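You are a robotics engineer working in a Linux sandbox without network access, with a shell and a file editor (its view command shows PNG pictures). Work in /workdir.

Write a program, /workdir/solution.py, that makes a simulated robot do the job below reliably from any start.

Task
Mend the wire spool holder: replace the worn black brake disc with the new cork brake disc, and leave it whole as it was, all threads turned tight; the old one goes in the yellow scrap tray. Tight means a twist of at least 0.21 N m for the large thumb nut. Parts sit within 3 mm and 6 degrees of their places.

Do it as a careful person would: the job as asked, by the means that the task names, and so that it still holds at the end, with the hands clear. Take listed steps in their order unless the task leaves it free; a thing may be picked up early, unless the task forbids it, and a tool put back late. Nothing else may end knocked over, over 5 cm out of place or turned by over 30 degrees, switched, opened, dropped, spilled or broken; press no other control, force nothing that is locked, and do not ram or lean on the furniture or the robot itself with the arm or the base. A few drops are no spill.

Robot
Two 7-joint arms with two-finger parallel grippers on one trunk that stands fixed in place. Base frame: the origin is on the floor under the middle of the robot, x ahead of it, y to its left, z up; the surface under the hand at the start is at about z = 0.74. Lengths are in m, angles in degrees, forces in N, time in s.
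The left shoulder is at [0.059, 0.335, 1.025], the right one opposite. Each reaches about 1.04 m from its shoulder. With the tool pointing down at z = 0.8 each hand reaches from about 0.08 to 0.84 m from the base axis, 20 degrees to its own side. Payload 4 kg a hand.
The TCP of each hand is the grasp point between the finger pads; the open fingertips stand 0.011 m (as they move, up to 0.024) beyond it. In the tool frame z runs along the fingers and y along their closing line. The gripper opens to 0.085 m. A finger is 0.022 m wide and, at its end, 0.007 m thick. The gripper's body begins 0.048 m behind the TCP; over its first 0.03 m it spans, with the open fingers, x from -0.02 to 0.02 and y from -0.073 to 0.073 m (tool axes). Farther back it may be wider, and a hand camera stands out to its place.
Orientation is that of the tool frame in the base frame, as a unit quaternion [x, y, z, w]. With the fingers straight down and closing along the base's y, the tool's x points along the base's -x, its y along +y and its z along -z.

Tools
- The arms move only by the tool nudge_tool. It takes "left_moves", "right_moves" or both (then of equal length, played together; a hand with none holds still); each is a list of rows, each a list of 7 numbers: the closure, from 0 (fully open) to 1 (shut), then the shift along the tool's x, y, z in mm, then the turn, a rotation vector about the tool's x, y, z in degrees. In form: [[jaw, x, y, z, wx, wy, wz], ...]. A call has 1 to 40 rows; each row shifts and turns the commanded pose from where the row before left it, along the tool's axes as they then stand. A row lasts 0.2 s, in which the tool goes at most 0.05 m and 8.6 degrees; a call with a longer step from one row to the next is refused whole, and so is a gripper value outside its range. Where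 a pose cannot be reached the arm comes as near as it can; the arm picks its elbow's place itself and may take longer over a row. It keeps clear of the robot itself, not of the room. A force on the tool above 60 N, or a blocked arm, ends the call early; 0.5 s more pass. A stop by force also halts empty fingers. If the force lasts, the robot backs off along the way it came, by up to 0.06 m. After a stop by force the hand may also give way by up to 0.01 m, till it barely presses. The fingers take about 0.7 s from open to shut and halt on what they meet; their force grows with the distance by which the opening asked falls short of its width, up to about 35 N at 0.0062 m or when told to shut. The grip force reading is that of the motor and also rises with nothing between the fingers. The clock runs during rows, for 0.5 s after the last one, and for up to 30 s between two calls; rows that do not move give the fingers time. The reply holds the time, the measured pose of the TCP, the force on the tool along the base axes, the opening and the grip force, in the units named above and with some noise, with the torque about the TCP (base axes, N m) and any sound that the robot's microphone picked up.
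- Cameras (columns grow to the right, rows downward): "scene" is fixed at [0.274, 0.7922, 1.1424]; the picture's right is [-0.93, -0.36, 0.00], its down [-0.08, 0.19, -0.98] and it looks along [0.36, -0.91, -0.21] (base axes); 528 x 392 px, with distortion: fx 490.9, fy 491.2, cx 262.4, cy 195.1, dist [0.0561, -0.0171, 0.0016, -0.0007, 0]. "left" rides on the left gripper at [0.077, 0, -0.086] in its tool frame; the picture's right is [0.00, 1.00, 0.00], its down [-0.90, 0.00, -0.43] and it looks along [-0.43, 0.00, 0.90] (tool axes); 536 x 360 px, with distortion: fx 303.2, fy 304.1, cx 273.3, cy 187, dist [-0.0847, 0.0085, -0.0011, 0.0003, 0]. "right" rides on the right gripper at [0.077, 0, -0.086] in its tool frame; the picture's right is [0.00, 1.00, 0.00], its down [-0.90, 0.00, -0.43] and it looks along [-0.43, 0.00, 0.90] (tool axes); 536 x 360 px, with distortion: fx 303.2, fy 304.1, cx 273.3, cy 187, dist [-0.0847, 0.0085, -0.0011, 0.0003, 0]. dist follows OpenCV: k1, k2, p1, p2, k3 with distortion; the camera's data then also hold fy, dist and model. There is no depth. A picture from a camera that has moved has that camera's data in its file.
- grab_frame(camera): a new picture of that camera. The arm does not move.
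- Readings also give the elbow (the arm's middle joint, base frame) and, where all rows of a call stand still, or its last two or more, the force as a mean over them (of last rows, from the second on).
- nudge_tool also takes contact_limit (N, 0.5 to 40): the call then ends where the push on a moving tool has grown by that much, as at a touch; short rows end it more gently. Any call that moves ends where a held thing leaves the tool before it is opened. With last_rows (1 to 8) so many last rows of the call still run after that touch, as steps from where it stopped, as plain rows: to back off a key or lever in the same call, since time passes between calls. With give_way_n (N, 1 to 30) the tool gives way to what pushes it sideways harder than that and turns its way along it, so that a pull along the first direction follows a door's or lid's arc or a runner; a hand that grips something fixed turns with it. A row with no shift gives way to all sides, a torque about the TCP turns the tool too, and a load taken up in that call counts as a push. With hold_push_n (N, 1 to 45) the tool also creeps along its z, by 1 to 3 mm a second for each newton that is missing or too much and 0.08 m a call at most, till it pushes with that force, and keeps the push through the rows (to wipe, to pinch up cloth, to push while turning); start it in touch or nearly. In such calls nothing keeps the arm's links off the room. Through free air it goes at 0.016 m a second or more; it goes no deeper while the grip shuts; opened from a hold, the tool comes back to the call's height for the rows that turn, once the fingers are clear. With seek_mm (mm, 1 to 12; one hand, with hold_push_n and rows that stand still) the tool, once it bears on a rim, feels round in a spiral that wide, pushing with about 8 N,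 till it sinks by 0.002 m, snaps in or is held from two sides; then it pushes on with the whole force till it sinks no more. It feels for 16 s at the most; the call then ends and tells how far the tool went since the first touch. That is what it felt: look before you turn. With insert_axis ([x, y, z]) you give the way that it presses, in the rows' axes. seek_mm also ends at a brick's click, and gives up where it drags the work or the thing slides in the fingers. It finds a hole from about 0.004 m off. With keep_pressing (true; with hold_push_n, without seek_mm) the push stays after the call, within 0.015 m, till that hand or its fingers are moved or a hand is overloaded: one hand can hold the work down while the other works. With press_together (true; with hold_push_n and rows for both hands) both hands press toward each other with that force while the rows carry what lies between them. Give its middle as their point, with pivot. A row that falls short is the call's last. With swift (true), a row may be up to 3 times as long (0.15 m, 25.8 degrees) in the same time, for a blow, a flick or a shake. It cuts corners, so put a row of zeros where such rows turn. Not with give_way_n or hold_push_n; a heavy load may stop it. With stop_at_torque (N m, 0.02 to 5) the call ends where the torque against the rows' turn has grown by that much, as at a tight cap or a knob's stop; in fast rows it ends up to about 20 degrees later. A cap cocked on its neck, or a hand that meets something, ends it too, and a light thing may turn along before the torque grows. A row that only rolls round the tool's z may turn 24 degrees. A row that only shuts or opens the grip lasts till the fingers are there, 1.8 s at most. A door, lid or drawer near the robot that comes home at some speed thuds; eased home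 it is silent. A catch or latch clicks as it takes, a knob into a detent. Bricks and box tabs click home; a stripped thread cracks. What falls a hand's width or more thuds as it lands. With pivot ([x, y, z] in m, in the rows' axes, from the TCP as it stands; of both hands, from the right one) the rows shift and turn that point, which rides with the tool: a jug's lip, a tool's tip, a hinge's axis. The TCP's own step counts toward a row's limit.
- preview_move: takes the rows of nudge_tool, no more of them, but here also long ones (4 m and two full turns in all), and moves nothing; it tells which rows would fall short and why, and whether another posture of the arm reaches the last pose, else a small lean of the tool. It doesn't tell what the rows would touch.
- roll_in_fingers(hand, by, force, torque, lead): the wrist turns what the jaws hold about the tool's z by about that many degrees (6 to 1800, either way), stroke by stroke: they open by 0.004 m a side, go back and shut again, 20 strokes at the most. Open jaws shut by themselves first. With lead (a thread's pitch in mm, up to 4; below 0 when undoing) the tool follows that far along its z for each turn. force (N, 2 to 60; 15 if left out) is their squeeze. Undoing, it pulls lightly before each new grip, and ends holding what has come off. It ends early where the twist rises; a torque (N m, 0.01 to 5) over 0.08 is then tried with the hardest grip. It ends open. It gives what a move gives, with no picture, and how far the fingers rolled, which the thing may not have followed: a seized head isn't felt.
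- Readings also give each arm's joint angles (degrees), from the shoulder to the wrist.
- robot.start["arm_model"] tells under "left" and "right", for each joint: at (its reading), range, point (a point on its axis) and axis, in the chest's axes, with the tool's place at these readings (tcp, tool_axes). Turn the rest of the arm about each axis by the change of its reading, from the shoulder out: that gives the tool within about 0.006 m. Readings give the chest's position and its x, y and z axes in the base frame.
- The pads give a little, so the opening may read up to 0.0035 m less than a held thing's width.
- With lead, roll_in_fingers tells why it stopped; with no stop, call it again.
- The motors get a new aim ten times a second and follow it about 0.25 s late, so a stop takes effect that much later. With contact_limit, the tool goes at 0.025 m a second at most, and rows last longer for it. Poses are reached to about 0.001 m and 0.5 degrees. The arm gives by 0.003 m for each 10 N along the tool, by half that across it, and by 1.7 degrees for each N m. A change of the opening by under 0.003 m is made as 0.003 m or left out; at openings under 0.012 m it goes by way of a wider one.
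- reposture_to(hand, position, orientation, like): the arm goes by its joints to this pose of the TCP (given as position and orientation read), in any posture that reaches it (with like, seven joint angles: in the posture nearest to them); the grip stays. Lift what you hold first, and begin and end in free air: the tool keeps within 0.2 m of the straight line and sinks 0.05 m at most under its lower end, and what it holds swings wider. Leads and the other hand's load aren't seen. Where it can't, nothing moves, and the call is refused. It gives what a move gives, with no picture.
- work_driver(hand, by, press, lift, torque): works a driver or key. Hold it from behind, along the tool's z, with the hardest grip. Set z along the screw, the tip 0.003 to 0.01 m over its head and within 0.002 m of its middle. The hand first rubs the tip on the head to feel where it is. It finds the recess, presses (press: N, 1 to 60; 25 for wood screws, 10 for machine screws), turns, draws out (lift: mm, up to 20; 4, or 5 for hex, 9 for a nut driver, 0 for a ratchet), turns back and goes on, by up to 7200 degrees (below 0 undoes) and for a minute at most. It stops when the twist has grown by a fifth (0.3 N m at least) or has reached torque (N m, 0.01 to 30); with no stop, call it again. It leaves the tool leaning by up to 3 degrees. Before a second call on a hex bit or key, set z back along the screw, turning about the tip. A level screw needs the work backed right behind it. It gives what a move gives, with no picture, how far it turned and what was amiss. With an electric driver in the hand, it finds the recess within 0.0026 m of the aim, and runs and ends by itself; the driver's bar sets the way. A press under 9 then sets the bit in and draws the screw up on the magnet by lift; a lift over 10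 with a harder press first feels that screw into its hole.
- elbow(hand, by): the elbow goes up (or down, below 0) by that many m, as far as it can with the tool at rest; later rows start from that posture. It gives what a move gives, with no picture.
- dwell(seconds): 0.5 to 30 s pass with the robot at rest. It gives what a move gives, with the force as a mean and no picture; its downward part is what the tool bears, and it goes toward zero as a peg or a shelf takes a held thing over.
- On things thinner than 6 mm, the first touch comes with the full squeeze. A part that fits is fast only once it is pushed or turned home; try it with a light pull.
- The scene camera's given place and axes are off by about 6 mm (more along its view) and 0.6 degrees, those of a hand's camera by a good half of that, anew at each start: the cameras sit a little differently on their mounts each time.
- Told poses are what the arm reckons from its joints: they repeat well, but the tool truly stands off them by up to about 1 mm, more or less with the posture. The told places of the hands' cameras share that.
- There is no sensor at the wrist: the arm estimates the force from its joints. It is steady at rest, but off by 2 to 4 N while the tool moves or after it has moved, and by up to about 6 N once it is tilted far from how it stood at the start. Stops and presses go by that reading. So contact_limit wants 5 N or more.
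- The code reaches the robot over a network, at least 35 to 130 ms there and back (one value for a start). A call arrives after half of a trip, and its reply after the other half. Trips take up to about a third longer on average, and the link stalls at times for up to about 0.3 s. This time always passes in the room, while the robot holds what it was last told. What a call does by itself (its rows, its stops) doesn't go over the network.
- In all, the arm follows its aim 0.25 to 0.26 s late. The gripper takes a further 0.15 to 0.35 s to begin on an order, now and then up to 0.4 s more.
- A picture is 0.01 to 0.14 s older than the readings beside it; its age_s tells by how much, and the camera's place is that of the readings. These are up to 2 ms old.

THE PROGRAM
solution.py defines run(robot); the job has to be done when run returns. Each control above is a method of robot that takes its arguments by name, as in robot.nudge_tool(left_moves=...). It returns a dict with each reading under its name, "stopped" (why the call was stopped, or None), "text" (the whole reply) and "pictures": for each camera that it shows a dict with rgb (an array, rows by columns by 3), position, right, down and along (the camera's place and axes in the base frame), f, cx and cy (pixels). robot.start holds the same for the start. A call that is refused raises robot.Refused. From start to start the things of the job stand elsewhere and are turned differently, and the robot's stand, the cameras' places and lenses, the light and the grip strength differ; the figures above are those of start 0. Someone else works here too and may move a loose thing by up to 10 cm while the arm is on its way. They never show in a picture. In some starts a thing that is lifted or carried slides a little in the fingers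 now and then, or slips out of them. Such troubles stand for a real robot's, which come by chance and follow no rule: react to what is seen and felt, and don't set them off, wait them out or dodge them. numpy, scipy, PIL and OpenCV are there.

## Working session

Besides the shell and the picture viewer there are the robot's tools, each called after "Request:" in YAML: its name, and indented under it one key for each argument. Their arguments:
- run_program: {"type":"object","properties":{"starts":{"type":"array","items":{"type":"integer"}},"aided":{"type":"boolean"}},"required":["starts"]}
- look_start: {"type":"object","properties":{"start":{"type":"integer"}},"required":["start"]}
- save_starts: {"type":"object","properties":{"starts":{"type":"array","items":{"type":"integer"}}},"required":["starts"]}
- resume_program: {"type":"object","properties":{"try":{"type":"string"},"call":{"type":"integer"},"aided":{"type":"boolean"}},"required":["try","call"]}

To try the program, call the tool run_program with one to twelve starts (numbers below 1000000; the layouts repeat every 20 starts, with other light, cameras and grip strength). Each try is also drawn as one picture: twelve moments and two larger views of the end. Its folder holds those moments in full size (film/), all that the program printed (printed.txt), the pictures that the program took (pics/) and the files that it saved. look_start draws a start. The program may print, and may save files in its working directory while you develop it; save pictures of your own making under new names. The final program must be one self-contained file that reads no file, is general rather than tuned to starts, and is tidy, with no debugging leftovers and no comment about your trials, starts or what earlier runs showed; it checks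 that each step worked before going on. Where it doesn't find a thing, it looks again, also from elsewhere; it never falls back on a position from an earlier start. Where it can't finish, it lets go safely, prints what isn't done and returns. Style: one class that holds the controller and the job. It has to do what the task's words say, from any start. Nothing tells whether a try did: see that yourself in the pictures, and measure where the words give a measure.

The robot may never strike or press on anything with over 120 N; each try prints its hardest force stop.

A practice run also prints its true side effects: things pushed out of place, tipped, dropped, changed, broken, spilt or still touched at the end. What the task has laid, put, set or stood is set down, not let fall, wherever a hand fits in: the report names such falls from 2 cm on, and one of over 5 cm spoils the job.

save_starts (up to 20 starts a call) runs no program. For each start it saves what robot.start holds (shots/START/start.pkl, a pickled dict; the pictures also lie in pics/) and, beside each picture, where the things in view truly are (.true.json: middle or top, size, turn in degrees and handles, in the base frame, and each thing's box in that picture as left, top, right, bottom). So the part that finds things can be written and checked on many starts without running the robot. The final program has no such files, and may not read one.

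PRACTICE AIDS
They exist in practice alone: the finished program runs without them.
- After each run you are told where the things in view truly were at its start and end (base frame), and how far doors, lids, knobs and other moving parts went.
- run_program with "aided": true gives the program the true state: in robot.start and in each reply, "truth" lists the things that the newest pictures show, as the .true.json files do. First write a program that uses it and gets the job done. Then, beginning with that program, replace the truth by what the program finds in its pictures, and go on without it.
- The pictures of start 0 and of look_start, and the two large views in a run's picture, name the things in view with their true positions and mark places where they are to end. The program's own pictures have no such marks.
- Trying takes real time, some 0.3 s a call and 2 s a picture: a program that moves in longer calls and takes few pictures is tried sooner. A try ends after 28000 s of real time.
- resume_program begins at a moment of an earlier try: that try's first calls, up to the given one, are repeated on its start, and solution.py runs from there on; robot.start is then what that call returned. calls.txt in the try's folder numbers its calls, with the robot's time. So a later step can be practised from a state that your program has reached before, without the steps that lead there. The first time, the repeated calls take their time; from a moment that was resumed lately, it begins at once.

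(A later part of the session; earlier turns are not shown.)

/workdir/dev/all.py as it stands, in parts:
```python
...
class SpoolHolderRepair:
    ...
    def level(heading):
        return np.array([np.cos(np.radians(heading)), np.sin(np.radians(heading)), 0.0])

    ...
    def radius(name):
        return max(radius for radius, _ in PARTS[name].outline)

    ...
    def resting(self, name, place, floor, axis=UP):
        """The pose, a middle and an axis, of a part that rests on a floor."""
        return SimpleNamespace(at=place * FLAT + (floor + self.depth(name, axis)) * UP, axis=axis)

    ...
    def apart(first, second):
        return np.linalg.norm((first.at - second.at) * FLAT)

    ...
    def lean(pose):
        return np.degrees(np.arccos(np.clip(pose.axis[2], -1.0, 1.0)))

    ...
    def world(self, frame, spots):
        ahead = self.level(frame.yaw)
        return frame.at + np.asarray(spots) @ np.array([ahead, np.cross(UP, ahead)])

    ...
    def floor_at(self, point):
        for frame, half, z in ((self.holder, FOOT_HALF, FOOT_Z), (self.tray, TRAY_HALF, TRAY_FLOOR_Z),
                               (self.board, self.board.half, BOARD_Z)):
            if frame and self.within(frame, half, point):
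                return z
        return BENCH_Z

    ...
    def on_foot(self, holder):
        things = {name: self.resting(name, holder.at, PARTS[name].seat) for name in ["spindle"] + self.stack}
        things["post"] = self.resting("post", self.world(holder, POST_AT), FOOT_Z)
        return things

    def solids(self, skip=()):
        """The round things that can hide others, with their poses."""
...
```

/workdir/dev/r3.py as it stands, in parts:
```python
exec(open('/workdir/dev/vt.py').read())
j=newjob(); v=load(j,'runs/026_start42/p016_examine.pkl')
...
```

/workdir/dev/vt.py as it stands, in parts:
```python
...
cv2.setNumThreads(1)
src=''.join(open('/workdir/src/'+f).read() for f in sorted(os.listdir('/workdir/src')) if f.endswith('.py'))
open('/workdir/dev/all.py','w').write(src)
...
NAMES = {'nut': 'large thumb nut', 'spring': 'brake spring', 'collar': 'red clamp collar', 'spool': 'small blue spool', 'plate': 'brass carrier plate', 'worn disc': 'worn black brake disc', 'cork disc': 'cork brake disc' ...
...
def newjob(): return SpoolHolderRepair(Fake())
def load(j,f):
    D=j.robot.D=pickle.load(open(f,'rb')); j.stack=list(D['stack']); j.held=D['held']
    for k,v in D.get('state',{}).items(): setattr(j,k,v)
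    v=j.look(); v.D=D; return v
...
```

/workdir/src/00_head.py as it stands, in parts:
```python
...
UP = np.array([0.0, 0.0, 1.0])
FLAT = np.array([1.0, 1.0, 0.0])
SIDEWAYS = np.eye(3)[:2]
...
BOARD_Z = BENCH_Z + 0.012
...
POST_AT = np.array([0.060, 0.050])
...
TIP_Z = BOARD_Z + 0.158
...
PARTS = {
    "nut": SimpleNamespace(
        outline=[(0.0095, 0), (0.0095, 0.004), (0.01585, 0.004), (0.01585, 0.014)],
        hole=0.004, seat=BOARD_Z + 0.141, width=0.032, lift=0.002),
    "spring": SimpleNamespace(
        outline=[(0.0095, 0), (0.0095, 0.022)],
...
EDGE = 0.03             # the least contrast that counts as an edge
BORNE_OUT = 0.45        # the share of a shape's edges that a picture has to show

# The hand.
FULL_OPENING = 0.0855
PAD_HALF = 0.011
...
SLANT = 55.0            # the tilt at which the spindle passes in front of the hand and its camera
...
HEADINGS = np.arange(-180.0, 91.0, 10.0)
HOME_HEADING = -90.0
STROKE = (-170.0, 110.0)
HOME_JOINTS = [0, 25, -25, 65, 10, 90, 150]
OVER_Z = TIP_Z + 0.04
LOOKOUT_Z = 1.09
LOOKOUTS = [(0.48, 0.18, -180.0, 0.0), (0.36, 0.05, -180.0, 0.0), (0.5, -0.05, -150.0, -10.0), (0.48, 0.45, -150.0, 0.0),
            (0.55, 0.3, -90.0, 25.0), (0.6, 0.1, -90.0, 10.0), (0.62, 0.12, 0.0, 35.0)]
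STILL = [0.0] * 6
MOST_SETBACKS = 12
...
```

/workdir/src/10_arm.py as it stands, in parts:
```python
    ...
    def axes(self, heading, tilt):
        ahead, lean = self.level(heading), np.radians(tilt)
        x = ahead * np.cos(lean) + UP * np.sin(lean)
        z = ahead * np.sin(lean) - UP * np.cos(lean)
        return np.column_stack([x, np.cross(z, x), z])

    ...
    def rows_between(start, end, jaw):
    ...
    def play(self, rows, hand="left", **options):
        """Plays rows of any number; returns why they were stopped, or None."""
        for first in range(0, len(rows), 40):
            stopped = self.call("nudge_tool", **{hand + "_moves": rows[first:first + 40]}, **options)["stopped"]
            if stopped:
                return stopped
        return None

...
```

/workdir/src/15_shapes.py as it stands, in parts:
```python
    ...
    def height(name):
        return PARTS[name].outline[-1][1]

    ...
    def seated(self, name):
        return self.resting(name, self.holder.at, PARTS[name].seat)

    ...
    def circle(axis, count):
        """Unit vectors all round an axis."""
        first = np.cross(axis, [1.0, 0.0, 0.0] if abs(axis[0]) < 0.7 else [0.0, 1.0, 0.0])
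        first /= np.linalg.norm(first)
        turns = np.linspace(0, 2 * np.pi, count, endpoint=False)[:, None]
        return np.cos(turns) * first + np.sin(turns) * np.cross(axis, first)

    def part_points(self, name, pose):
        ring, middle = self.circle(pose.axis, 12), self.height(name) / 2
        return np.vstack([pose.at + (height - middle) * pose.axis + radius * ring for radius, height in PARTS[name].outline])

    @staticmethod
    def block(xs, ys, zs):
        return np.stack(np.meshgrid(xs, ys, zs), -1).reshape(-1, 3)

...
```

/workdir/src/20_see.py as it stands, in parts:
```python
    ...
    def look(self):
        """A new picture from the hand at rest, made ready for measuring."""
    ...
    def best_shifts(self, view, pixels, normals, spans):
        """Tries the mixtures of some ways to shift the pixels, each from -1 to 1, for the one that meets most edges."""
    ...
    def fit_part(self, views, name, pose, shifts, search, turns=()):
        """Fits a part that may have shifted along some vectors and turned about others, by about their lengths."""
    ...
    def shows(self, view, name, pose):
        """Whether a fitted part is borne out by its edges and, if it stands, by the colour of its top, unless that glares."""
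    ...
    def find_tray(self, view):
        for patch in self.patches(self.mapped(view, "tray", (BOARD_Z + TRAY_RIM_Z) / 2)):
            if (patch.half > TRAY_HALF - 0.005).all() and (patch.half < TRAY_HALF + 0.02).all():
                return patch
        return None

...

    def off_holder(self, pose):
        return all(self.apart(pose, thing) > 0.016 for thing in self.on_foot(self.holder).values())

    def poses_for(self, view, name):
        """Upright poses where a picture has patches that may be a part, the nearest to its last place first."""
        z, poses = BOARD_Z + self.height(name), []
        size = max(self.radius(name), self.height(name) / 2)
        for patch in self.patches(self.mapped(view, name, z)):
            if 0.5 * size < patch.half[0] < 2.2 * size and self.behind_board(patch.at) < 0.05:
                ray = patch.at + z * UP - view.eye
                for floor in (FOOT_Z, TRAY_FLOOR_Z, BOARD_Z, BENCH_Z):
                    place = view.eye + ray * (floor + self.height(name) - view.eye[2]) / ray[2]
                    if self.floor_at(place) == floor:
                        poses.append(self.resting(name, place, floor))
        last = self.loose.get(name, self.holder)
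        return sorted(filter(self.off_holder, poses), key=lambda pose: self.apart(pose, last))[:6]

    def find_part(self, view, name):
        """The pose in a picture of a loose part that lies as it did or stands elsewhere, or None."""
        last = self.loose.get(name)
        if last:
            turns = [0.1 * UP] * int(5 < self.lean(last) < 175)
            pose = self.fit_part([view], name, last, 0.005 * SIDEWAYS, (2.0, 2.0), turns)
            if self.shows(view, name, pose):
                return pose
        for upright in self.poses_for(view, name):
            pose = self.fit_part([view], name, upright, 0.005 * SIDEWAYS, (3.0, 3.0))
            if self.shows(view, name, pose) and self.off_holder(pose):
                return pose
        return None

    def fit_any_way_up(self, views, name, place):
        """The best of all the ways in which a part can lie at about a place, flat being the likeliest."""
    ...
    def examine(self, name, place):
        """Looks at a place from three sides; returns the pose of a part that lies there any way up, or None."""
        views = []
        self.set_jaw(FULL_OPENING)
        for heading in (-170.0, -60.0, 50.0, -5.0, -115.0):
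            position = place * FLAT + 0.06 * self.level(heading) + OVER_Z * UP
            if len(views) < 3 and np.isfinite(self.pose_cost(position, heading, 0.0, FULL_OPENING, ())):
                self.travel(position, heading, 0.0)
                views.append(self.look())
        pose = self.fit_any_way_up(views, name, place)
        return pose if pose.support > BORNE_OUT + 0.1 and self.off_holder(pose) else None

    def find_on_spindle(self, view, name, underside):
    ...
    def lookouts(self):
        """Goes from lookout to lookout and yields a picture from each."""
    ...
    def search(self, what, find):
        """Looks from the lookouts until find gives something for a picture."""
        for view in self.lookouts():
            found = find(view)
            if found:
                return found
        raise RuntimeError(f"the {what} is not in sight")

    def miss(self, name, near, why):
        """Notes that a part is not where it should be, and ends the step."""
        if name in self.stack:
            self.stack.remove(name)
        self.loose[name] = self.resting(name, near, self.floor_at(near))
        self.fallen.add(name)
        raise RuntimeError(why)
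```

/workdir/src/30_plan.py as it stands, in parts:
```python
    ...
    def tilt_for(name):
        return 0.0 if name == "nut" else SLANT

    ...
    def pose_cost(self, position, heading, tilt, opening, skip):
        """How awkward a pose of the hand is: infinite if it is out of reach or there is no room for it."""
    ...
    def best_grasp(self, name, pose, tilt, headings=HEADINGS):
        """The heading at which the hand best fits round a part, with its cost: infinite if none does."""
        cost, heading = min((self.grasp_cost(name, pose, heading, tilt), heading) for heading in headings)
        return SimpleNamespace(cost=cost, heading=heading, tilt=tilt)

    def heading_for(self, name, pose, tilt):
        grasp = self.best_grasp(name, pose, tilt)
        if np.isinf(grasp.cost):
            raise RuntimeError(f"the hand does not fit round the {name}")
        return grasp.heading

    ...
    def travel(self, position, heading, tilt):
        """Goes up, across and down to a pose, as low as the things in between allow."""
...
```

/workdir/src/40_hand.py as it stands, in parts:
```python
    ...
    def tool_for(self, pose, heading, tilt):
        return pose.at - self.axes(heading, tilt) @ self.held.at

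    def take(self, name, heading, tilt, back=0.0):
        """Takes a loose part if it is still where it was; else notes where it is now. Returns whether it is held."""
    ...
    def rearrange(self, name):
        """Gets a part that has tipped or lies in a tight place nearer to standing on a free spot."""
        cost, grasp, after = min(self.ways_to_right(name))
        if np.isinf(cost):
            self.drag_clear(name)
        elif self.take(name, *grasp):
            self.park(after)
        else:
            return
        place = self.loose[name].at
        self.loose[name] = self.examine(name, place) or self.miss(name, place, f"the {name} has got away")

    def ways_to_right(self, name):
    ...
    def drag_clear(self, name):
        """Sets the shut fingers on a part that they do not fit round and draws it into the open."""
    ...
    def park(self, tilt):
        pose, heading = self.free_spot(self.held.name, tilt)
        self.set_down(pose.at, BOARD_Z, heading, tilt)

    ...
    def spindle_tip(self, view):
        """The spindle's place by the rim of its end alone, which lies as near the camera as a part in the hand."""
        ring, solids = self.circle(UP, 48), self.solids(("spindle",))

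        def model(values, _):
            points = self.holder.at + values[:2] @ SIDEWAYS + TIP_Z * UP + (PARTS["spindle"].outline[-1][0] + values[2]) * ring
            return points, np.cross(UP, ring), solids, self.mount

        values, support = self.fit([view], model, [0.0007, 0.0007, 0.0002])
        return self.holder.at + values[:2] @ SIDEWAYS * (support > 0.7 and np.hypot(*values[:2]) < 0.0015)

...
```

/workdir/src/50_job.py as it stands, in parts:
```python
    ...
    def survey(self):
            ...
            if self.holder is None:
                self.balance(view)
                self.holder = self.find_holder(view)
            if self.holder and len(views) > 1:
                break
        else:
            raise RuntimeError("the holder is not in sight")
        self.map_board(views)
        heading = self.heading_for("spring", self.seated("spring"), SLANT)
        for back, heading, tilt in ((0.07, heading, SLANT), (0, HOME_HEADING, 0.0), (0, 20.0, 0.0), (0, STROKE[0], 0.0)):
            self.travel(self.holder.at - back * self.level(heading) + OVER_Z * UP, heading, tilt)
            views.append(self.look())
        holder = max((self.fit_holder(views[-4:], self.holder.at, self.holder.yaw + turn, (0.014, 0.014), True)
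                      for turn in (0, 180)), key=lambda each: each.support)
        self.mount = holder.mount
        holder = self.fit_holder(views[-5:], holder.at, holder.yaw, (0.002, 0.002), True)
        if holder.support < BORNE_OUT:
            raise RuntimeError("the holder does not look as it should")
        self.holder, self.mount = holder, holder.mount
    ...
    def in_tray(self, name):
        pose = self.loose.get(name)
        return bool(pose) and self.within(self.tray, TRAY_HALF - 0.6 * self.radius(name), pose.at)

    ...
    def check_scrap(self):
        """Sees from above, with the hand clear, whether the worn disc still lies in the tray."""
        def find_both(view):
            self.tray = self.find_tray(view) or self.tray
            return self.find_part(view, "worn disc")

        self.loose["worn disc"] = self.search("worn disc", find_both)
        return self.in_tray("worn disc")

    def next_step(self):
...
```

View /tmp/a.png

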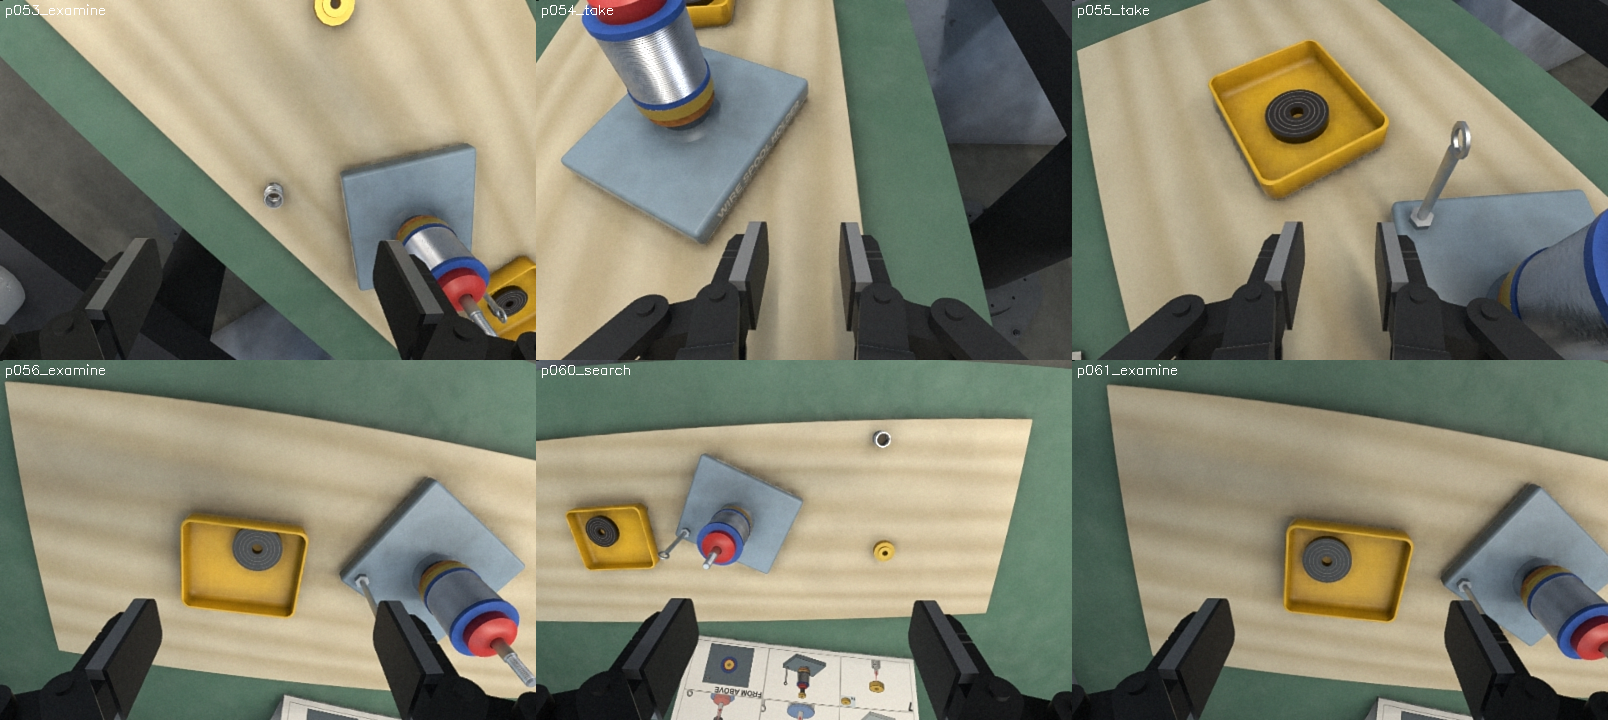

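```bash
cd /workdir; cp -r src dev/src_before_fix; cat dev/ed.py; cat > /tmp/e1.py <<'EOF'
import sys; sys.path.insert(0,'/workdir/dev')
def sub(f,a,b):
    p='/workdir/src/'+f; s=open(p).read(); assert s.count(a)==1,(f,a,s.count(a)); open(p,'w').write(s.replace(a,b))
sub('20_see.py','''    def off_holder(self, pose):
        return all(self.apart(pose, thing) > 0.016 for thing in self.on_foot(self.holder).values())
''','''    def vacant(self, name, pose):
        """Whether no other known thing is at the place where a part seems to be."""
        return all(self.apart(pose, thing) > (self.radius(other) + 0.004 if other in self.loose else 0.016)
                   for other, thing in self.solids((name,)).items())
''')
sub('20_see.py','''        return sorted(filter(self.off_holder, poses), key=lambda pose: self.apart(pose, last))[:6]
''','''        return sorted((pose for pose in poses if self.vacant(name, pose)), key=lambda pose: self.apart(pose, last))[:6]
''')
sub('20_see.py','''        """The pose in a picture of a loose part that lies as it did or stands elsewhere, or None."""''',
'''        """The pose in a picture of a loose part that lies as it did or stands not far from there, or None."""''')
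sub('20_see.py','''            pose = self.fit_part([view], name, upright, 0.005 * SIDEWAYS, (3.0, 3.0))
            if self.shows(view, name, pose) and self.off_holder(pose):
                return pose
''','''            if last and self.apart(upright, last) > STRAY:
                break
            pose = self.fit_part([view], name, upright, 0.005 * SIDEWAYS, (3.0, 3.0))
            if pose.support > SURE and self.shows(view, name, pose) and self.vacant(name, pose):
                return pose
''')
sub('20_see.py','''        for heading in (-170.0, -60.0, 50.0, -5.0, -115.0):
            position = place * FLAT + 0.06 * self.level(heading) + OVER_Z * UP
            if len(views) < 3 and np.isfinite(self.pose_cost(position, heading, 0.0, FULL_OPENING, ())):
                self.travel(position, heading, 0.0)
                views.append(self.look())
        pose = self.fit_any_way_up(views, name, place)
        return pose if pose.support > BORNE_OUT + 0.1 and self.off_holder(pose) else None
''','''        for heading, tilt, ahead in CLOSE_LOOKS:
            position = place * FLAT + ahead * self.level(heading) + OVER_Z * UP
            if len(views) < 3 and np.isfinite(self.pose_cost(position, heading, tilt, FULL_OPENING, ())):
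                self.travel(position, heading, tilt)
                views.append(self.look())
        pose = self.fit_any_way_up(views, name, place)
        return pose if pose.support > SURE and self.vacant(name, pose) else None

    def locate(self, name):
        """Measures anew how a loose part lies."""
        place = self.loose[name].at
        self.loose[name] = self.examine(name, place) or self.miss(name, place, f"the {name} has got away")
''')
sub('00_head.py','''BORNE_OUT = 0.45        # the share of a shape's edges that a picture has to show
''','''BORNE_OUT = 0.45        # the share of a shape's edges that a picture has to show
SURE = 0.58             # the same for a thing at a new place
STRAY = 0.13            # how far from its last place a part is looked for in a single picture
''')
sub('00_head.py','''LOOKOUTS = [(0.48, 0.18, -180.0, 0.0), (0.36, 0.05, -180.0, 0.0), (0.5, -0.05, -150.0, -10.0), (0.48, 0.45, -150.0, 0.0),
            (0.55, 0.3, -90.0, 25.0), (0.6, 0.1, -90.0, 10.0), (0.62, 0.12, 0.0, 35.0)]
''','''LOOKOUTS = [                        # x, y, heading, tilt
    (0.48, 0.18, -180.0, 0.0), (0.36, 0.05, -180.0, 0.0), (0.5, -0.05, -150.0, -10.0), (0.48, 0.45, -150.0, 0.0),
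    (0.55, 0.3, -90.0, 25.0), (0.6, 0.1, -90.0, 10.0), (0.62, 0.12, 0.0, 35.0)]
CLOSE_LOOKS = [                     # heading, tilt, and how far past the place the TCP stands
    (-170.0, 0.0, 0.06), (-60.0, 0.0, 0.06), (50.0, 0.0, 0.06), (-5.0, 0.0, 0.06), (-115.0, 0.0, 0.06),
    (10.0, 35.0, -0.07), (-45.0, 35.0, -0.07), (-100.0, 35.0, -0.07)]
''')
sub('40_hand.py','''        if np.isinf(cost):
            self.drag_clear(name)
        elif self.take(name, *grasp):
            self.park(after)
        else:
            return
        place = self.loose[name].at
        self.loose[name] = self.examine(name, place) or self.miss(name, place, f"the {name} has got away")
''','''        if np.isinf(cost):
            self.locate(name)
            self.drag_clear(name)
            self.locate(name)
        elif self.take(name, *grasp):
            self.park(after)
            self.locate(name)
''')
sub('50_job.py','''        def find_both(view):
            self.tray = self.find_tray(view) or self.tray
            return self.find_part(view, "worn disc")

        self.loose["worn disc"] = self.search("worn disc", find_both)
        return self.in_tray("worn disc")
''','''        for view in self.lookouts():
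            self.tray = self.find_tray(view) or self.tray
            if pose := self.find_part(view, "worn disc"):
                self.loose["worn disc"] = pose
                return self.in_tray("worn disc")
        return self.miss("worn disc", self.tray.at, "the worn disc is not in the tray")
''')
EOF
python /tmp/e1.py; grep -n off_holder src/*.py; awk 'length>120{print FILENAME": "FNR": "$0}' src/*.py
```

```text
def sub(p,a,b,n=1):
    p='/workdir/'+p
    s=open(p).read(); assert s.count(a)>=1,(p,a); assert n==0 or s.count(a)==n,(p,a,s.count(a)); open(p,'w').write(s.replace(a,b))
def between(p,a,b,new):
    p='/workdir/'+p
    s=open(p).read(); i=s.index(a); k=s.index(b,i) if b else len(s); open(p,'w').write(s[:i]+new+s[k:])
src/10_arm.py: 24:         if self.held and (self.opening < PARTS[self.held.name].width - 0.007 or "left the tool" in (reply.get("stopped") or "")):
src/15_shapes.py: 67:         return np.vstack([pose.at + (height - middle) * pose.axis + radius * ring for radius, height in PARTS[name].outline])
src/15_shapes.py: 84:             *[self.block([-0.0135, 0, 0.0135], half + 0.013 + out, tip - 0.03 - out) for out in np.linspace(0, 0.018, 5)],
src/20_see.py: 117:                 shifts = self.best_shifts(view, pixels, normals, rate[..., :len(search)] * search / spread[:len(search)])
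src/20_see.py: 204:         """Whether a fitted part is borne out by its edges and, if it stands, by the colour of its top, unless that glares."""
src/30_plan.py: 50:         return max(0.0, far, near, (bend - 95.0) / 20.0, min((15.0 - lean) / 13.0, 0.95), min((40.0 - bend) / 30.0, 0.95))
src/30_plan.py: 102:             grasps = [self.best_grasp(name, pose, each, HEADINGS[::3]) for each in dict.fromkeys((tilt, self.tilt_for(name)))]
src/30_plan.py: 129:             return np.vstack([np.linspace(a, b, 2 + int(max(np.linalg.norm((b - a)[:2]) / 0.015, np.hypot(*(b - a)[3:]) / 5)))
src/40_hand.py: 173:             points = self.holder.at + values[:2] @ SIDEWAYS + TIP_Z * UP + (PARTS["spindle"].outline[-1][0] + values[2]) * ring
src/40_hand.py: 293:         self.travel(self.tool_for(self.resting("nut", self.holder.at, TIP_Z + 0.02), HOME_HEADING, 0.0), HOME_HEADING, 0.0)
src/50_job.py: 6:         self.play(self.rows_between(self.pose("right"), (np.array([0.32, -0.32, 1.2]), self.axes(150.0, 0.0)), 0.0), "right")
src/50_job.py: 19:         for back, heading, tilt in ((0.07, heading, SLANT), (0, HOME_HEADING, 0.0), (0, 20.0, 0.0), (0, STROKE[0], 0.0)):
```

```bash
cd /workdir; ls runs; nproc; grep -h "< find_part" runs/02[0-4]*/log.txt runs/01[5-9]*/log.txt 2>/dev/null | python -c "
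import sys,re,collections,numpy as np
d=collections.defaultdict(list)
for l in sys.stdin:
    m=re.search(r'find_part (.*?) <.*support=([\d.]+)',l)
    if m: d[m[1]].append(float(m[2]))
for k,v in d.items(): print(k,len(v),np.percentile(v,[0,1,5,25,50]).round(2))
"
```

```text
003_start0
004_start0
005_start0
006_start0
007_start7
008_start10
008_start14
008_start16
008_start17
008_start19
008_start2
008_start4
008_start6
008_start7
008_start8
009_start8
010_start1
010_start14
010_start16
010_start8
011_start1
012_start1
013_start21
013_start28
013_start34
013_start36
014_start21
015_start21
016_start21
017_start21
018_start20
018_start21
018_start27
018_start30
018_start31
018_start33
018_start35
018_start39
019_start31
020_start31
021_start31
022_start21
023_start102
023_start103
023_start104
023_start105
024_start103
024_start104
024_start40
024_start46
024_start49
024_start52
024_start57
024_start58
025_start41
025_start42
025_start45
025_start47
026_start42
027_start42
028_start42
2
cork disc 69 [0.78 0.8  0.83 0.91 0.94]
nut 78 [0.74 0.74 0.75 0.87 0.89]
spring 77 [0.52 0.54 0.58 0.75 0.79]
collar 77 [0.64 0.64 0.67 0.7  0.73]
spool 81 [0.53 0.58 0.62 0.81 0.88]
plate 90 [0.85 0.86 0.88 0.91 0.93]
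worn disc 55 [0.81 0.82 0.85 0.88 0.9 ]
```

```bash
cd /workdir; cat > dev/fp.py <<'EOF'
"""false positive / moved part test of find_part on stored pictures"""
import sys; sys.path.insert(0,'/workdir/dev')
from vt import *
import collections, random
files=sorted(sum([glob.glob(f'/workdir/runs/{r}/p*_take.pkl') for r in sys.argv[1:]],[]))
rng=np.random.default_rng(0); res=collections.Counter(); j=newjob()
for f in files[::2]:
    v=load(j,f); j.board.bare=None; T=v.D['truth']; loose=dict(j.loose)
    pos=j.pose()[0]
    name=min(loose,key=lambda n:np.linalg.norm((loose[n].at-pos)[:2]))
    # moved test: believed place is off by 3..10 cm
    if j.lean(loose[name])<5:
      for k in range(2):
        a=rng.uniform(0,6.28); off=rng.uniform(.03,.1)*np.array([np.cos(a),np.sin(a),0])
        j.loose=dict(loose); j.loose[name]=j.resting(name,loose[name].at+off,BOARD_Z)
        p=j.find_part(v,name); t=np.array(T[NAMES[name]]['centre'])
        r='none' if p is None else 'ok' if np.linalg.norm((p.at-t)[:2])<.005 else 'FALSE'
        res['moved',name,r]+=1
        if r=='FALSE': print(f,name,p.at,p.support,t)
    # absent test: ask for parts that are on the spindle
    for other in [n for n in ('spring','nut','plate','worn disc','cork disc','spool','collar') if n not in loose]:
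        a=rng.uniform(0,6.28); off=rng.uniform(0,.1)*np.array([np.cos(a),np.sin(a),0])
        j.loose=dict(loose); j.loose[other]=j.resting(other,pos+off,BOARD_Z)
        st=list(j.stack)
        p=j.find_part(v,other)
        res['absent',other,'none' if p is None else 'FALSE']+=1
        if p is not None: print(f,'absent',other,p.at,p.support, j.holder.at)
for k in sorted(res): print(k,res[k])
EOF
(timeout 550 python dev/fp.py 024_start103 024_start104 024_start40 024_start46 028_start42 > /tmp/fp1.txt 2>&1 &
timeout 550 python dev/fp.py 024_start49 024_start52 024_start57 024_start58 > /tmp/fp2.txt 2>&1; wait); cat /tmp/fp1.txt /tmp/fp2.txt
```

```text
('absent', 'collar', 'none') 19
('absent', 'cork disc', 'none') 40
('absent', 'plate', 'none') 34
('absent', 'spool', 'none') 25
('absent', 'spring', 'none') 7
('moved', 'collar', 'ok') 12
('moved', 'cork disc', 'ok') 18
('moved', 'nut', 'ok') 12
('moved', 'plate', 'ok') 12
('moved', 'spool', 'ok') 18
('moved', 'spring', 'none') 2
('moved', 'spring', 'ok') 20
('absent', 'collar', 'none') 12
('absent', 'cork disc', 'none') 28
('absent', 'plate', 'none') 24
('absent', 'spool', 'none') 16
('absent', 'spring', 'none') 4
('moved', 'collar', 'ok') 8
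('moved', 'cork disc', 'ok') 16
('moved', 'nut', 'ok') 8
('moved', 'plate', 'ok') 8
('moved', 'spool', 'none') 2
('moved', 'spool', 'ok') 14
('moved', 'spring', 'ok') 16
```

```bash
cd /workdir; cat > dev/fp2.py <<'EOF'
import sys; sys.path.insert(0,'/workdir/dev')
from vt import *
import collections
files=sorted(sum([glob.glob(f'/workdir/runs/{r}/p*.pkl') for r in sys.argv[1:]],[]))
rng=np.random.default_rng(0); res=collections.Counter(); j=newjob()
for f in files:
    if 'survey' in f or 'search' in f and 'p00' in f: continue
    v=load(j,f); T=v.D['truth']; loose=dict(j.loose)
    if j.holder is None or j.tray is None or j.held: continue
    pos=j.pose()[0]
    for name in ('spring',):
        a=rng.uniform(0,6.28); off=rng.uniform(0,.12)*np.array([np.cos(a),np.sin(a),0])
        j.loose=dict(loose); j.loose[name]=j.resting(name,pos+off,BOARD_Z)
        if j.floor_at(pos+off)!=BOARD_Z: continue
        p=j.find_part(v,name); t=np.array(T[NAMES[name]]['centre'])
        r='none' if p is None else 'ok' if np.linalg.norm((p.at-t)[:2])<.008 else 'FALSE'
        res[name,r]+=1
        if r=='FALSE': print(f,name,p.at,round(p.support,2),'true',t,'holder',j.holder.at,'post',j.world(j.holder,POST_AT),'last',j.loose[name].at)
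for k in sorted(res): print(k,res[k])
EOF
(timeout 550 python dev/fp2.py 024_start103 024_start104 024_start40 024_start46 028_start42 > /tmp/fp1.txt 2>&1 &
timeout 550 python dev/fp2.py 024_start49 024_start52 024_start57 024_start58 > /tmp/fp2.txt 2>&1; wait); cat /tmp/fp1.txt /tmp/fp2.txt
```

```text
/workdir/runs/028_start42/p010_examine.pkl spring [0.5  0.36 0.76] 0.6 true [0.49 0.37 0.76] holder [0.55 0.08 0.  ] post [0.57 0.   0.  ] last [0.59 0.32 0.76]
/workdir/runs/028_start42/p057_examine.pkl spring [ 0.56 -0.1   0.77] 0.75 true [0.44 0.27 0.76] holder [0.55 0.08 0.  ] post [0.57 0.   0.  ] last [ 0.56 -0.02  0.76]
('spring', 'FALSE') 2
('spring', 'none') 116
('spring', 'ok') 34
/workdir/runs/024_start52/p062_look_at_holder.pkl spring [0.55 0.18 0.78] 0.68 true [0.53 0.17 0.88] holder [0.53 0.17 0.  ] post [0.55 0.09 0.  ] last [0.44 0.22 0.76]
/workdir/runs/024_start57/p027_look_at_holder.pkl spring [0.53 0.14 0.76] 0.53 true [0.39 0.31 0.76] holder [0.46 0.2  0.  ] post [0.53 0.15 0.  ] last [0.53 0.14 0.76]
/workdir/runs/024_start57/p038_take.pkl spring [0.4  0.32 0.76] 0.59 true [0.39 0.31 0.76] holder [0.46 0.2  0.  ] post [0.53 0.15 0.  ] last [0.47 0.42 0.76]
/workdir/runs/024_start58/p034_take.pkl spring [0.47 0.23 0.76] 0.46 true [0.46 0.22 0.76] holder [0.54 0.09 0.  ] post [0.6  0.04 0.  ] last [0.47 0.24 0.76]
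('spring', 'FALSE') 4
('spring', 'none') 71
('spring', 'ok') 30
```

```bash
cd /workdir; cat > /tmp/e2.py <<'EOF'
def sub(f,a,b):
    p='/workdir/src/'+f; s=open(p).read(); assert s.count(a)==1,(f,a,s.count(a)); open(p,'w').write(s.replace(a,b))
sub('10_arm.py','''        if self.held and (self.opening < PARTS[self.held.name].width - 0.007 or "left the tool" in (reply.get("stopped") or "")):
''','''        lost = "left the tool" in (reply.get("stopped") or "")
        if self.held and (lost or self.opening < PARTS[self.held.name].width - 0.007):
''')
sub('15_shapes.py','''        ring, middle = self.circle(pose.axis, 12), self.height(name) / 2
        return np.vstack([pose.at + (height - middle) * pose.axis + radius * ring for radius, height in PARTS[name].outline])
''','''        ring, underside = self.circle(pose.axis, 12), pose.at - self.height(name) / 2 * pose.axis
        return np.vstack([underside + height * pose.axis + radius * ring for radius, height in PARTS[name].outline])
''')
sub('15_shapes.py','''            *[self.block([-0.0135, 0, 0.0135], half + 0.013 + out, tip - 0.03 - out) for out in np.linspace(0, 0.018, 5)],
''','''            *[self.block([-0.0135, 0, 0.0135], half + 0.013 + out, tip - 0.03 - out)
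              for out in np.linspace(0, 0.018, 5)],
''')
sub('20_see.py','''                shifts = self.best_shifts(view, pixels, normals, rate[..., :len(search)] * search / spread[:len(search)])
''','''                spans = rate[..., :len(search)] * search / spread[:len(search)]
                shifts = self.best_shifts(view, pixels, normals, spans)
''')
sub('20_see.py','''        """Whether a fitted part is borne out by its edges and, if it stands, by the colour of its top, unless that glares."""
''','''        """Whether a fitted part is borne out by its edges and, if it stands, by the colour or glare of its top."""
''')
sub('30_plan.py','''        return max(0.0, far, near, (bend - 95.0) / 20.0, min((15.0 - lean) / 13.0, 0.95), min((40.0 - bend) / 30.0, 0.95))
''','''        turning_over = min(max((15.0 - lean) / 13.0, (40.0 - bend) / 30.0), 0.95)
        return max(0.0, far, near, (bend - 95.0) / 20.0, turning_over)
''')
sub('30_plan.py','''            grasps = [self.best_grasp(name, pose, each, HEADINGS[::3]) for each in dict.fromkeys((tilt, self.tilt_for(name)))]
''','''            tilts = dict.fromkeys((tilt, self.tilt_for(name)))
            grasps = [self.best_grasp(name, pose, each, HEADINGS[::3]) for each in tilts]
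''')
sub('30_plan.py','''            return np.vstack([np.linspace(a, b, 2 + int(max(np.linalg.norm((b - a)[:2]) / 0.015, np.hypot(*(b - a)[3:]) / 5)))
                              for a, b in zip(corners, corners[1:])])
''','''            counts = [2 + int(max(np.hypot(*leg[:2]) / 0.015, np.hypot(*leg[3:]) / 5)) for leg in np.diff(corners, axis=0)]
            return np.vstack([np.linspace(*each) for each in zip(corners, corners[1:], counts)])
'''.replace('''counts = [2 + int(max(np.hypot(*leg[:2]) / 0.015, np.hypot(*leg[3:]) / 5)) for leg in np.diff(corners, axis=0)]''',
'''counts = [2 + int(max(np.hypot(*leg[:2]) / 0.015, np.hypot(*leg[3:]) / 5))
                      for leg in np.diff(corners, axis=0)]'''))
sub('40_hand.py','''        ring, solids = self.circle(UP, 48), self.solids(("spindle",))

        def model(values, _):
            points = self.holder.at + values[:2] @ SIDEWAYS + TIP_Z * UP + (PARTS["spindle"].outline[-1][0] + values[2]) * ring
''','''        ring, radius, solids = self.circle(UP, 48), PARTS["spindle"].outline[-1][0], self.solids(("spindle",))

        def model(values, _):
            points = self.holder.at + values[:2] @ SIDEWAYS + TIP_Z * UP + (radius + values[2]) * ring
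''')
sub('40_hand.py','''        self.travel(self.tool_for(self.resting("nut", self.holder.at, TIP_Z + 0.02), HOME_HEADING, 0.0), HOME_HEADING, 0.0)
''','''        over = self.resting("nut", self.holder.at, TIP_Z + 0.02)
        self.travel(self.tool_for(over, HOME_HEADING, 0.0), HOME_HEADING, 0.0)
''')
sub('50_job.py','''        self.play(self.rows_between(self.pose("right"), (np.array([0.32, -0.32, 1.2]), self.axes(150.0, 0.0)), 0.0), "right")
''','''        self.play(self.rows_between(self.pose("right"), (RIGHT_HAND_ASIDE, self.axes(150.0, 0.0)), 0.0), "right")
''')
sub('50_job.py','''        heading = self.heading_for("spring", self.seated("spring"), SLANT)
        for back, heading, tilt in ((0.07, heading, SLANT), (0, HOME_HEADING, 0.0), (0, 20.0, 0.0), (0, STROKE[0], 0.0)):
''','''        slanted = (0.07, self.heading_for("spring", self.seated("spring"), SLANT), SLANT)
        for back, heading, tilt in (slanted, (0.0, HOME_HEADING, 0.0), (0.0, 20.0, 0.0), (0.0, STROKE[0], 0.0)):
''')
sub('00_head.py','''OVER_Z = TIP_Z + 0.04
''','''RIGHT_HAND_ASIDE = np.array([0.32, -0.32, 1.2])
OVER_Z = TIP_Z + 0.04
''')
EOF
python /tmp/e2.py; awk 'length>120{print FILENAME": "FNR": "$0}' src/*.py; dev/build.sh final; python -m pyflakes solution.py 2>&1 | head; python - <<'EOF'
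import re,ast
s=open('/workdir/solution.py').read()
for n in re.findall(r'^([A-Z_]+) =',s,re.M)+re.findall(r'def (\w+)',s):
    if len(re.findall(r'\b'+n+r'\b',s))<2: print('unused',n)
EOF
```

```text
1447 solution.py
python3.13: No module named pyflakes
unused __init__
unused run
```

Request:
run_program:
  starts: [106,107,108,109,110,111]

```text
start 106: the program ran to its end; ended at 772 s after 452 calls; force stops 0; side effects: none; picture: runs/029_start106/film.png
truly, at the start (base frame, m): spool holder foot middle [0.575, 0.091, 0.831], turned -127.0 degrees; cork brake disc middle [0.548, 0.238, 0.756], turned -110.0 degrees; brass carrier plate middle [0.575, 0.091, 0.8], turned -127.0 degrees; small blue spool middle [0.575, 0.091, 0.831], turned -127.0 degrees; red clamp collar middle [0.575, 0.091, 0.864], turned -127.0 degrees; brake spring middle [0.575, 0.091, 0.882], turned -127.0 degrees; large thumb nut middle [0.575, 0.091, 0.9], turned -127.0 degrees; worn black brake disc middle [0.575, 0.091, 0.792], turned -127.0 degrees; scrap tray top [0.593, -0.124, 0.756], turned -92.0 degrees; yellow scrap tray middle [0.593, -0.124, 0.764], turned -92.0 degrees
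truly, at the end (base frame, m): spool holder foot middle [0.575, 0.091, 0.831], turned -127.0 degrees; cork brake disc middle [0.575, 0.091, 0.792], turned -108.0 degrees; brass carrier plate middle [0.575, 0.091, 0.8], turned -127.0 degrees; small blue spool middle [0.575, 0.091, 0.831], turned -137.0 degrees; red clamp collar middle [0.575, 0.091, 0.864], turned -137.0 degrees; brake spring middle [0.575, 0.09, 0.882], turned -126.0 degrees; large thumb nut middle [0.575, 0.091, 0.9], turned -70.0 degrees; worn black brake disc middle [0.594, -0.123, 0.76], turned -133.0 degrees; scrap tray top [0.592, -0.123, 0.756], turned -92.0 degrees; spool holder board middle [0.599, 0.066, 0.746], turned -92.0 degrees
The cork disc is fitted, the nut is tight and the worn disc lies in the tray.

start 107: the program ran to its end; ended at 804 s after 476 calls; force stops 0; side effects: none; picture: runs/029_start107/film.png
truly, at the start (base frame, m): spool holder foot middle [0.683, 0.238, 0.831], turned -76.0 degrees; cork brake disc middle [0.531, 0.283, 0.756], turned 51.0 degrees; brass carrier plate middle [0.683, 0.238, 0.8], turned -76.0 degrees; small blue spool middle [0.683, 0.238, 0.831], turned -76.0 degrees; red clamp collar middle [0.683, 0.238, 0.864], turned -76.0 degrees; brake spring middle [0.683, 0.238, 0.882], turned -76.0 degrees; large thumb nut middle [0.683, 0.238, 0.9], turned -76.0 degrees; worn black brake disc middle [0.683, 0.238, 0.792], turned -76.0 degrees; scrap tray top [0.633, 0.015, 0.756], turned -87.0 degrees; spool holder board middle [0.621, 0.204, 0.746], turned -87.0 degrees
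truly, at the end (base frame, m): spool holder foot middle [0.683, 0.238, 0.831], turned -76.0 degrees; cork brake disc middle [0.683, 0.237, 0.792], turned 59.0 degrees; brass carrier plate middle [0.684, 0.238, 0.8], turned -76.0 degrees; small blue spool middle [0.683, 0.238, 0.831], turned -66.0 degrees; red clamp collar middle [0.683, 0.239, 0.864], turned -69.0 degrees; brake spring middle [0.683, 0.238, 0.882], turned -71.0 degrees; large thumb nut middle [0.683, 0.238, 0.9], turned -18.0 degrees; worn black brake disc middle [0.633, 0.015, 0.76], turned -77.0 degrees; scrap tray top [0.633, 0.014, 0.756], turned -87.0 degrees; spool holder board middle [0.621, 0.204, 0.746], turned -87.0 degrees; yellow scrap tray middle [0.633, 0.014, 0.764], turned -87.0 degrees
The cork disc is fitted, the nut is tight and the worn disc lies in the tray.

start 108: the program ran to its end; ended at 802 s after 475 calls; force stops 0; side effects: none; picture: runs/029_start108/film.png
truly, at the start (base frame, m): spool holder foot middle [0.642, 0.02, 0.831], turned -92.0 degrees; cork brake disc middle [0.759, -0.005, 0.756], turned 34.0 degrees; brass carrier plate middle [0.642, 0.02, 0.8], turned -92.0 degrees; small blue spool middle [0.642, 0.02, 0.831], turned -92.0 degrees; red clamp collar middle [0.642, 0.02, 0.864], turned -92.0 degrees; brake spring middle [0.642, 0.02, 0.882], turned -92.0 degrees; large thumb nut middle [0.642, 0.02, 0.9], turned -92.0 degrees; worn black brake disc middle [0.642, 0.02, 0.792], turned -92.0 degrees; scrap tray top [0.685, -0.134, 0.756], turned -89.0 degrees; yellow scrap tray middle [0.685, -0.134, 0.764], turned -89.0 degrees
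truly, at the end (base frame, m): spool holder foot middle [0.642, 0.02, 0.831], turned -92.0 degrees; cork brake disc middle [0.642, 0.02, 0.792], turned 35.0 degrees; brass carrier plate middle [0.642, 0.02, 0.8], turned -90.0 degrees; small blue spool middle [0.642, 0.019, 0.831], turned -91.0 degrees; red clamp collar middle [0.642, 0.02, 0.864], turned -80.0 degrees; brake spring middle [0.642, 0.02, 0.882], turned -103.0 degrees; large thumb nut middle [0.642, 0.02, 0.9], turned -36.0 degrees; worn black brake disc middle [0.685, -0.134, 0.76], turned -10.0 degrees; scrap tray top [0.687, -0.134, 0.756], turned -89.0 degrees; spool holder board middle [0.682, 0.056, 0.746], turned -89.0 degrees
The cork disc is fitted, the nut is tight and the worn disc lies in the tray.

start 109: the program ran to its end; ended at 769 s after 466 calls; force stops 0; side effects: none; picture: runs/029_start109/film.png
truly, at the start (base frame, m): spool holder foot middle [0.454, 0.082, 0.831], turned -92.0 degrees; cork brake disc middle [0.418, 0.317, 0.756], turned 140.0 degrees; brass carrier plate middle [0.454, 0.082, 0.8], turned -92.0 degrees; small blue spool middle [0.454, 0.082, 0.831], turned -92.0 degrees; red clamp collar middle [0.454, 0.082, 0.864], turned -92.0 degrees; brake spring middle [0.454, 0.082, 0.882], turned -92.0 degrees; large thumb nut middle [0.454, 0.082, 0.9], turned -92.0 degrees; worn black brake disc middle [0.454, 0.082, 0.792], turned -92.0 degrees; scrap tray top [0.481, -0.12, 0.756], turned -89.0 degrees; yellow scrap tray middle [0.481, -0.12, 0.764], turned -89.0 degrees
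truly, at the end (base frame, m): spool holder foot middle [0.454, 0.082, 0.831], turned -92.0 degrees; cork brake disc middle [0.455, 0.083, 0.792], turned 138.0 degrees; brass carrier plate middle [0.455, 0.083, 0.8], turned -82.0 degrees; small blue spool middle [0.454, 0.083, 0.831], turned -93.0 degrees; red clamp collar middle [0.454, 0.082, 0.864], turned -94.0 degrees; brake spring middle [0.454, 0.083, 0.882], turned -93.0 degrees; large thumb nut middle [0.454, 0.082, 0.9], turned -38.0 degrees; worn black brake disc middle [0.482, -0.119, 0.76], turned -84.0 degrees; scrap tray top [0.481, -0.12, 0.756], turned -89.0 degrees; spool holder board middle [0.478, 0.07, 0.746], turned -89.0 degrees; spool holder leaflet middle [0.83, 0.098, 0.873], turned -93.0 degrees; yellow scrap tray middle [0.481, -0.12, 0.764], turned -89.0 degrees
The cork disc is fitted, the nut is tight and the worn disc lies in the tray.

start 110: the program ran to its end; ended at 793 s after 473 calls; force stops 0; side effects: none; picture: runs/029_start110/film.png
truly, at the start (base frame, m): spool holder foot middle [0.603, 0.154, 0.831], turned -140.0 degrees; cork brake disc middle [0.541, 0.354, 0.756], turned -161.0 degrees; brass carrier plate middle [0.603, 0.154, 0.8], turned -140.0 degrees; small blue spool middle [0.603, 0.154, 0.831], turned -140.0 degrees; red clamp collar middle [0.603, 0.154, 0.864], turned -140.0 degrees; brake spring middle [0.603, 0.154, 0.882], turned -140.0 degrees; large thumb nut middle [0.603, 0.154, 0.9], turned -140.0 degrees; worn black brake disc middle [0.603, 0.154, 0.792], turned -140.0 degrees; scrap tray top [0.605, -0.049, 0.756], turned -90.0 degrees; yellow scrap tray middle [0.605, -0.049, 0.764], turned -90.0 degrees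; spool holder board middle [0.604, 0.141, 0.746], turned -90.0 degrees
truly, at the end (base frame, m): spool holder foot middle [0.603, 0.154, 0.831], turned -140.0 degrees; cork brake disc middle [0.604, 0.153, 0.792], turned -162.0 degrees; brass carrier plate middle [0.604, 0.153, 0.8], turned -140.0 degrees; small blue spool middle [0.603, 0.154, 0.831], turned -120.0 degrees; red clamp collar middle [0.603, 0.154, 0.864], turned -131.0 degrees; brake spring middle [0.604, 0.154, 0.882], turned -142.0 degrees; large thumb nut middle [0.603, 0.154, 0.9], turned -84.0 degrees; worn black brake disc middle [0.605, -0.048, 0.76], turned -136.0 degrees; scrap tray top [0.606, -0.051, 0.756], turned -90.0 degrees; spool holder board middle [0.604, 0.141, 0.746], turned -90.0 degrees; yellow scrap tray middle [0.606, -0.051, 0.764], turned -90.0 degrees
The cork disc is fitted, the nut is tight and the worn disc lies in the tray.

start 111: the program ran to its end; ended at 652 s after 399 calls; force stops 0; side effects: small spool on the floor; picture: runs/029_start111/film.png
truly, at the start (base frame, m): spool holder foot middle [0.627, 0.009, 0.831], turned -69.0 degrees; cork brake disc middle [0.731, 0.145, 0.756], turned 92.0 degrees; brass carrier plate middle [0.627, 0.009, 0.8], turned -69.0 degrees; small blue spool middle [0.627, 0.009, 0.831], turned -69.0 degrees; red clamp collar middle [0.627, 0.009, 0.864], turned -69.0 degrees; brake spring middle [0.627, 0.009, 0.882], turned -69.0 degrees; large thumb nut middle [0.627, 0.009, 0.9], turned -69.0 degrees; worn black brake disc middle [0.627, 0.009, 0.792], turned -69.0 degrees; scrap tray top [0.659, -0.184, 0.756], turned -89.0 degrees
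truly, at the end (base frame, m): spool holder foot middle [0.628, 0.009, 0.831], turned -69.0 degrees; cork brake disc middle [0.731, 0.145, 0.756], turned 92.0 degrees; brass carrier plate middle [0.628, 0.009, 0.8], turned -74.0 degrees; red clamp collar middle [0.633, 0.217, 0.759], turned -70.0 degrees; brake spring middle [0.534, -0.119, 0.763], turned -68.0 degrees; large thumb nut middle [0.584, 0.143, 0.759], turned 174.0 degrees; worn black brake disc middle [0.628, 0.009, 0.792], turned -74.0 degrees; scrap tray top [0.659, -0.184, 0.756], turned -89.0 degrees; spool holder board middle [0.657, 0.006, 0.746], turned -89.0 degrees; spool holder leaflet middle [0.951, -0.028, 0.873], turned -92.0 degrees
Setback: something is in the way where the spool should go.
Setback: something is in the way where the spool should go.
Setback: something is in the way where the spool should go.
Setback: something is in the way where the spool should go.
Setback: something is in the way where the spool should go.
Setback: something is in the way where the spool should go.
Setback: something is in the way where the spool should go.
Setback: something is in the way where the spool should go.
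Setback: something is in the way where the spool should go.
Setback: something is in the way where the spool should go.
Setback: something is in the way where the spool should go.
Setback: the spool slipped out of the fingers.
Setback: the spool is not in sight.
Not done: the spool is not back on the spindle; the collar is not back on the spindle; the spring is not back on the spindle; the nut is not back on the spindle; the cork disc is not fitted; the worn disc is not in the tray; the nut has not been tightened.
```

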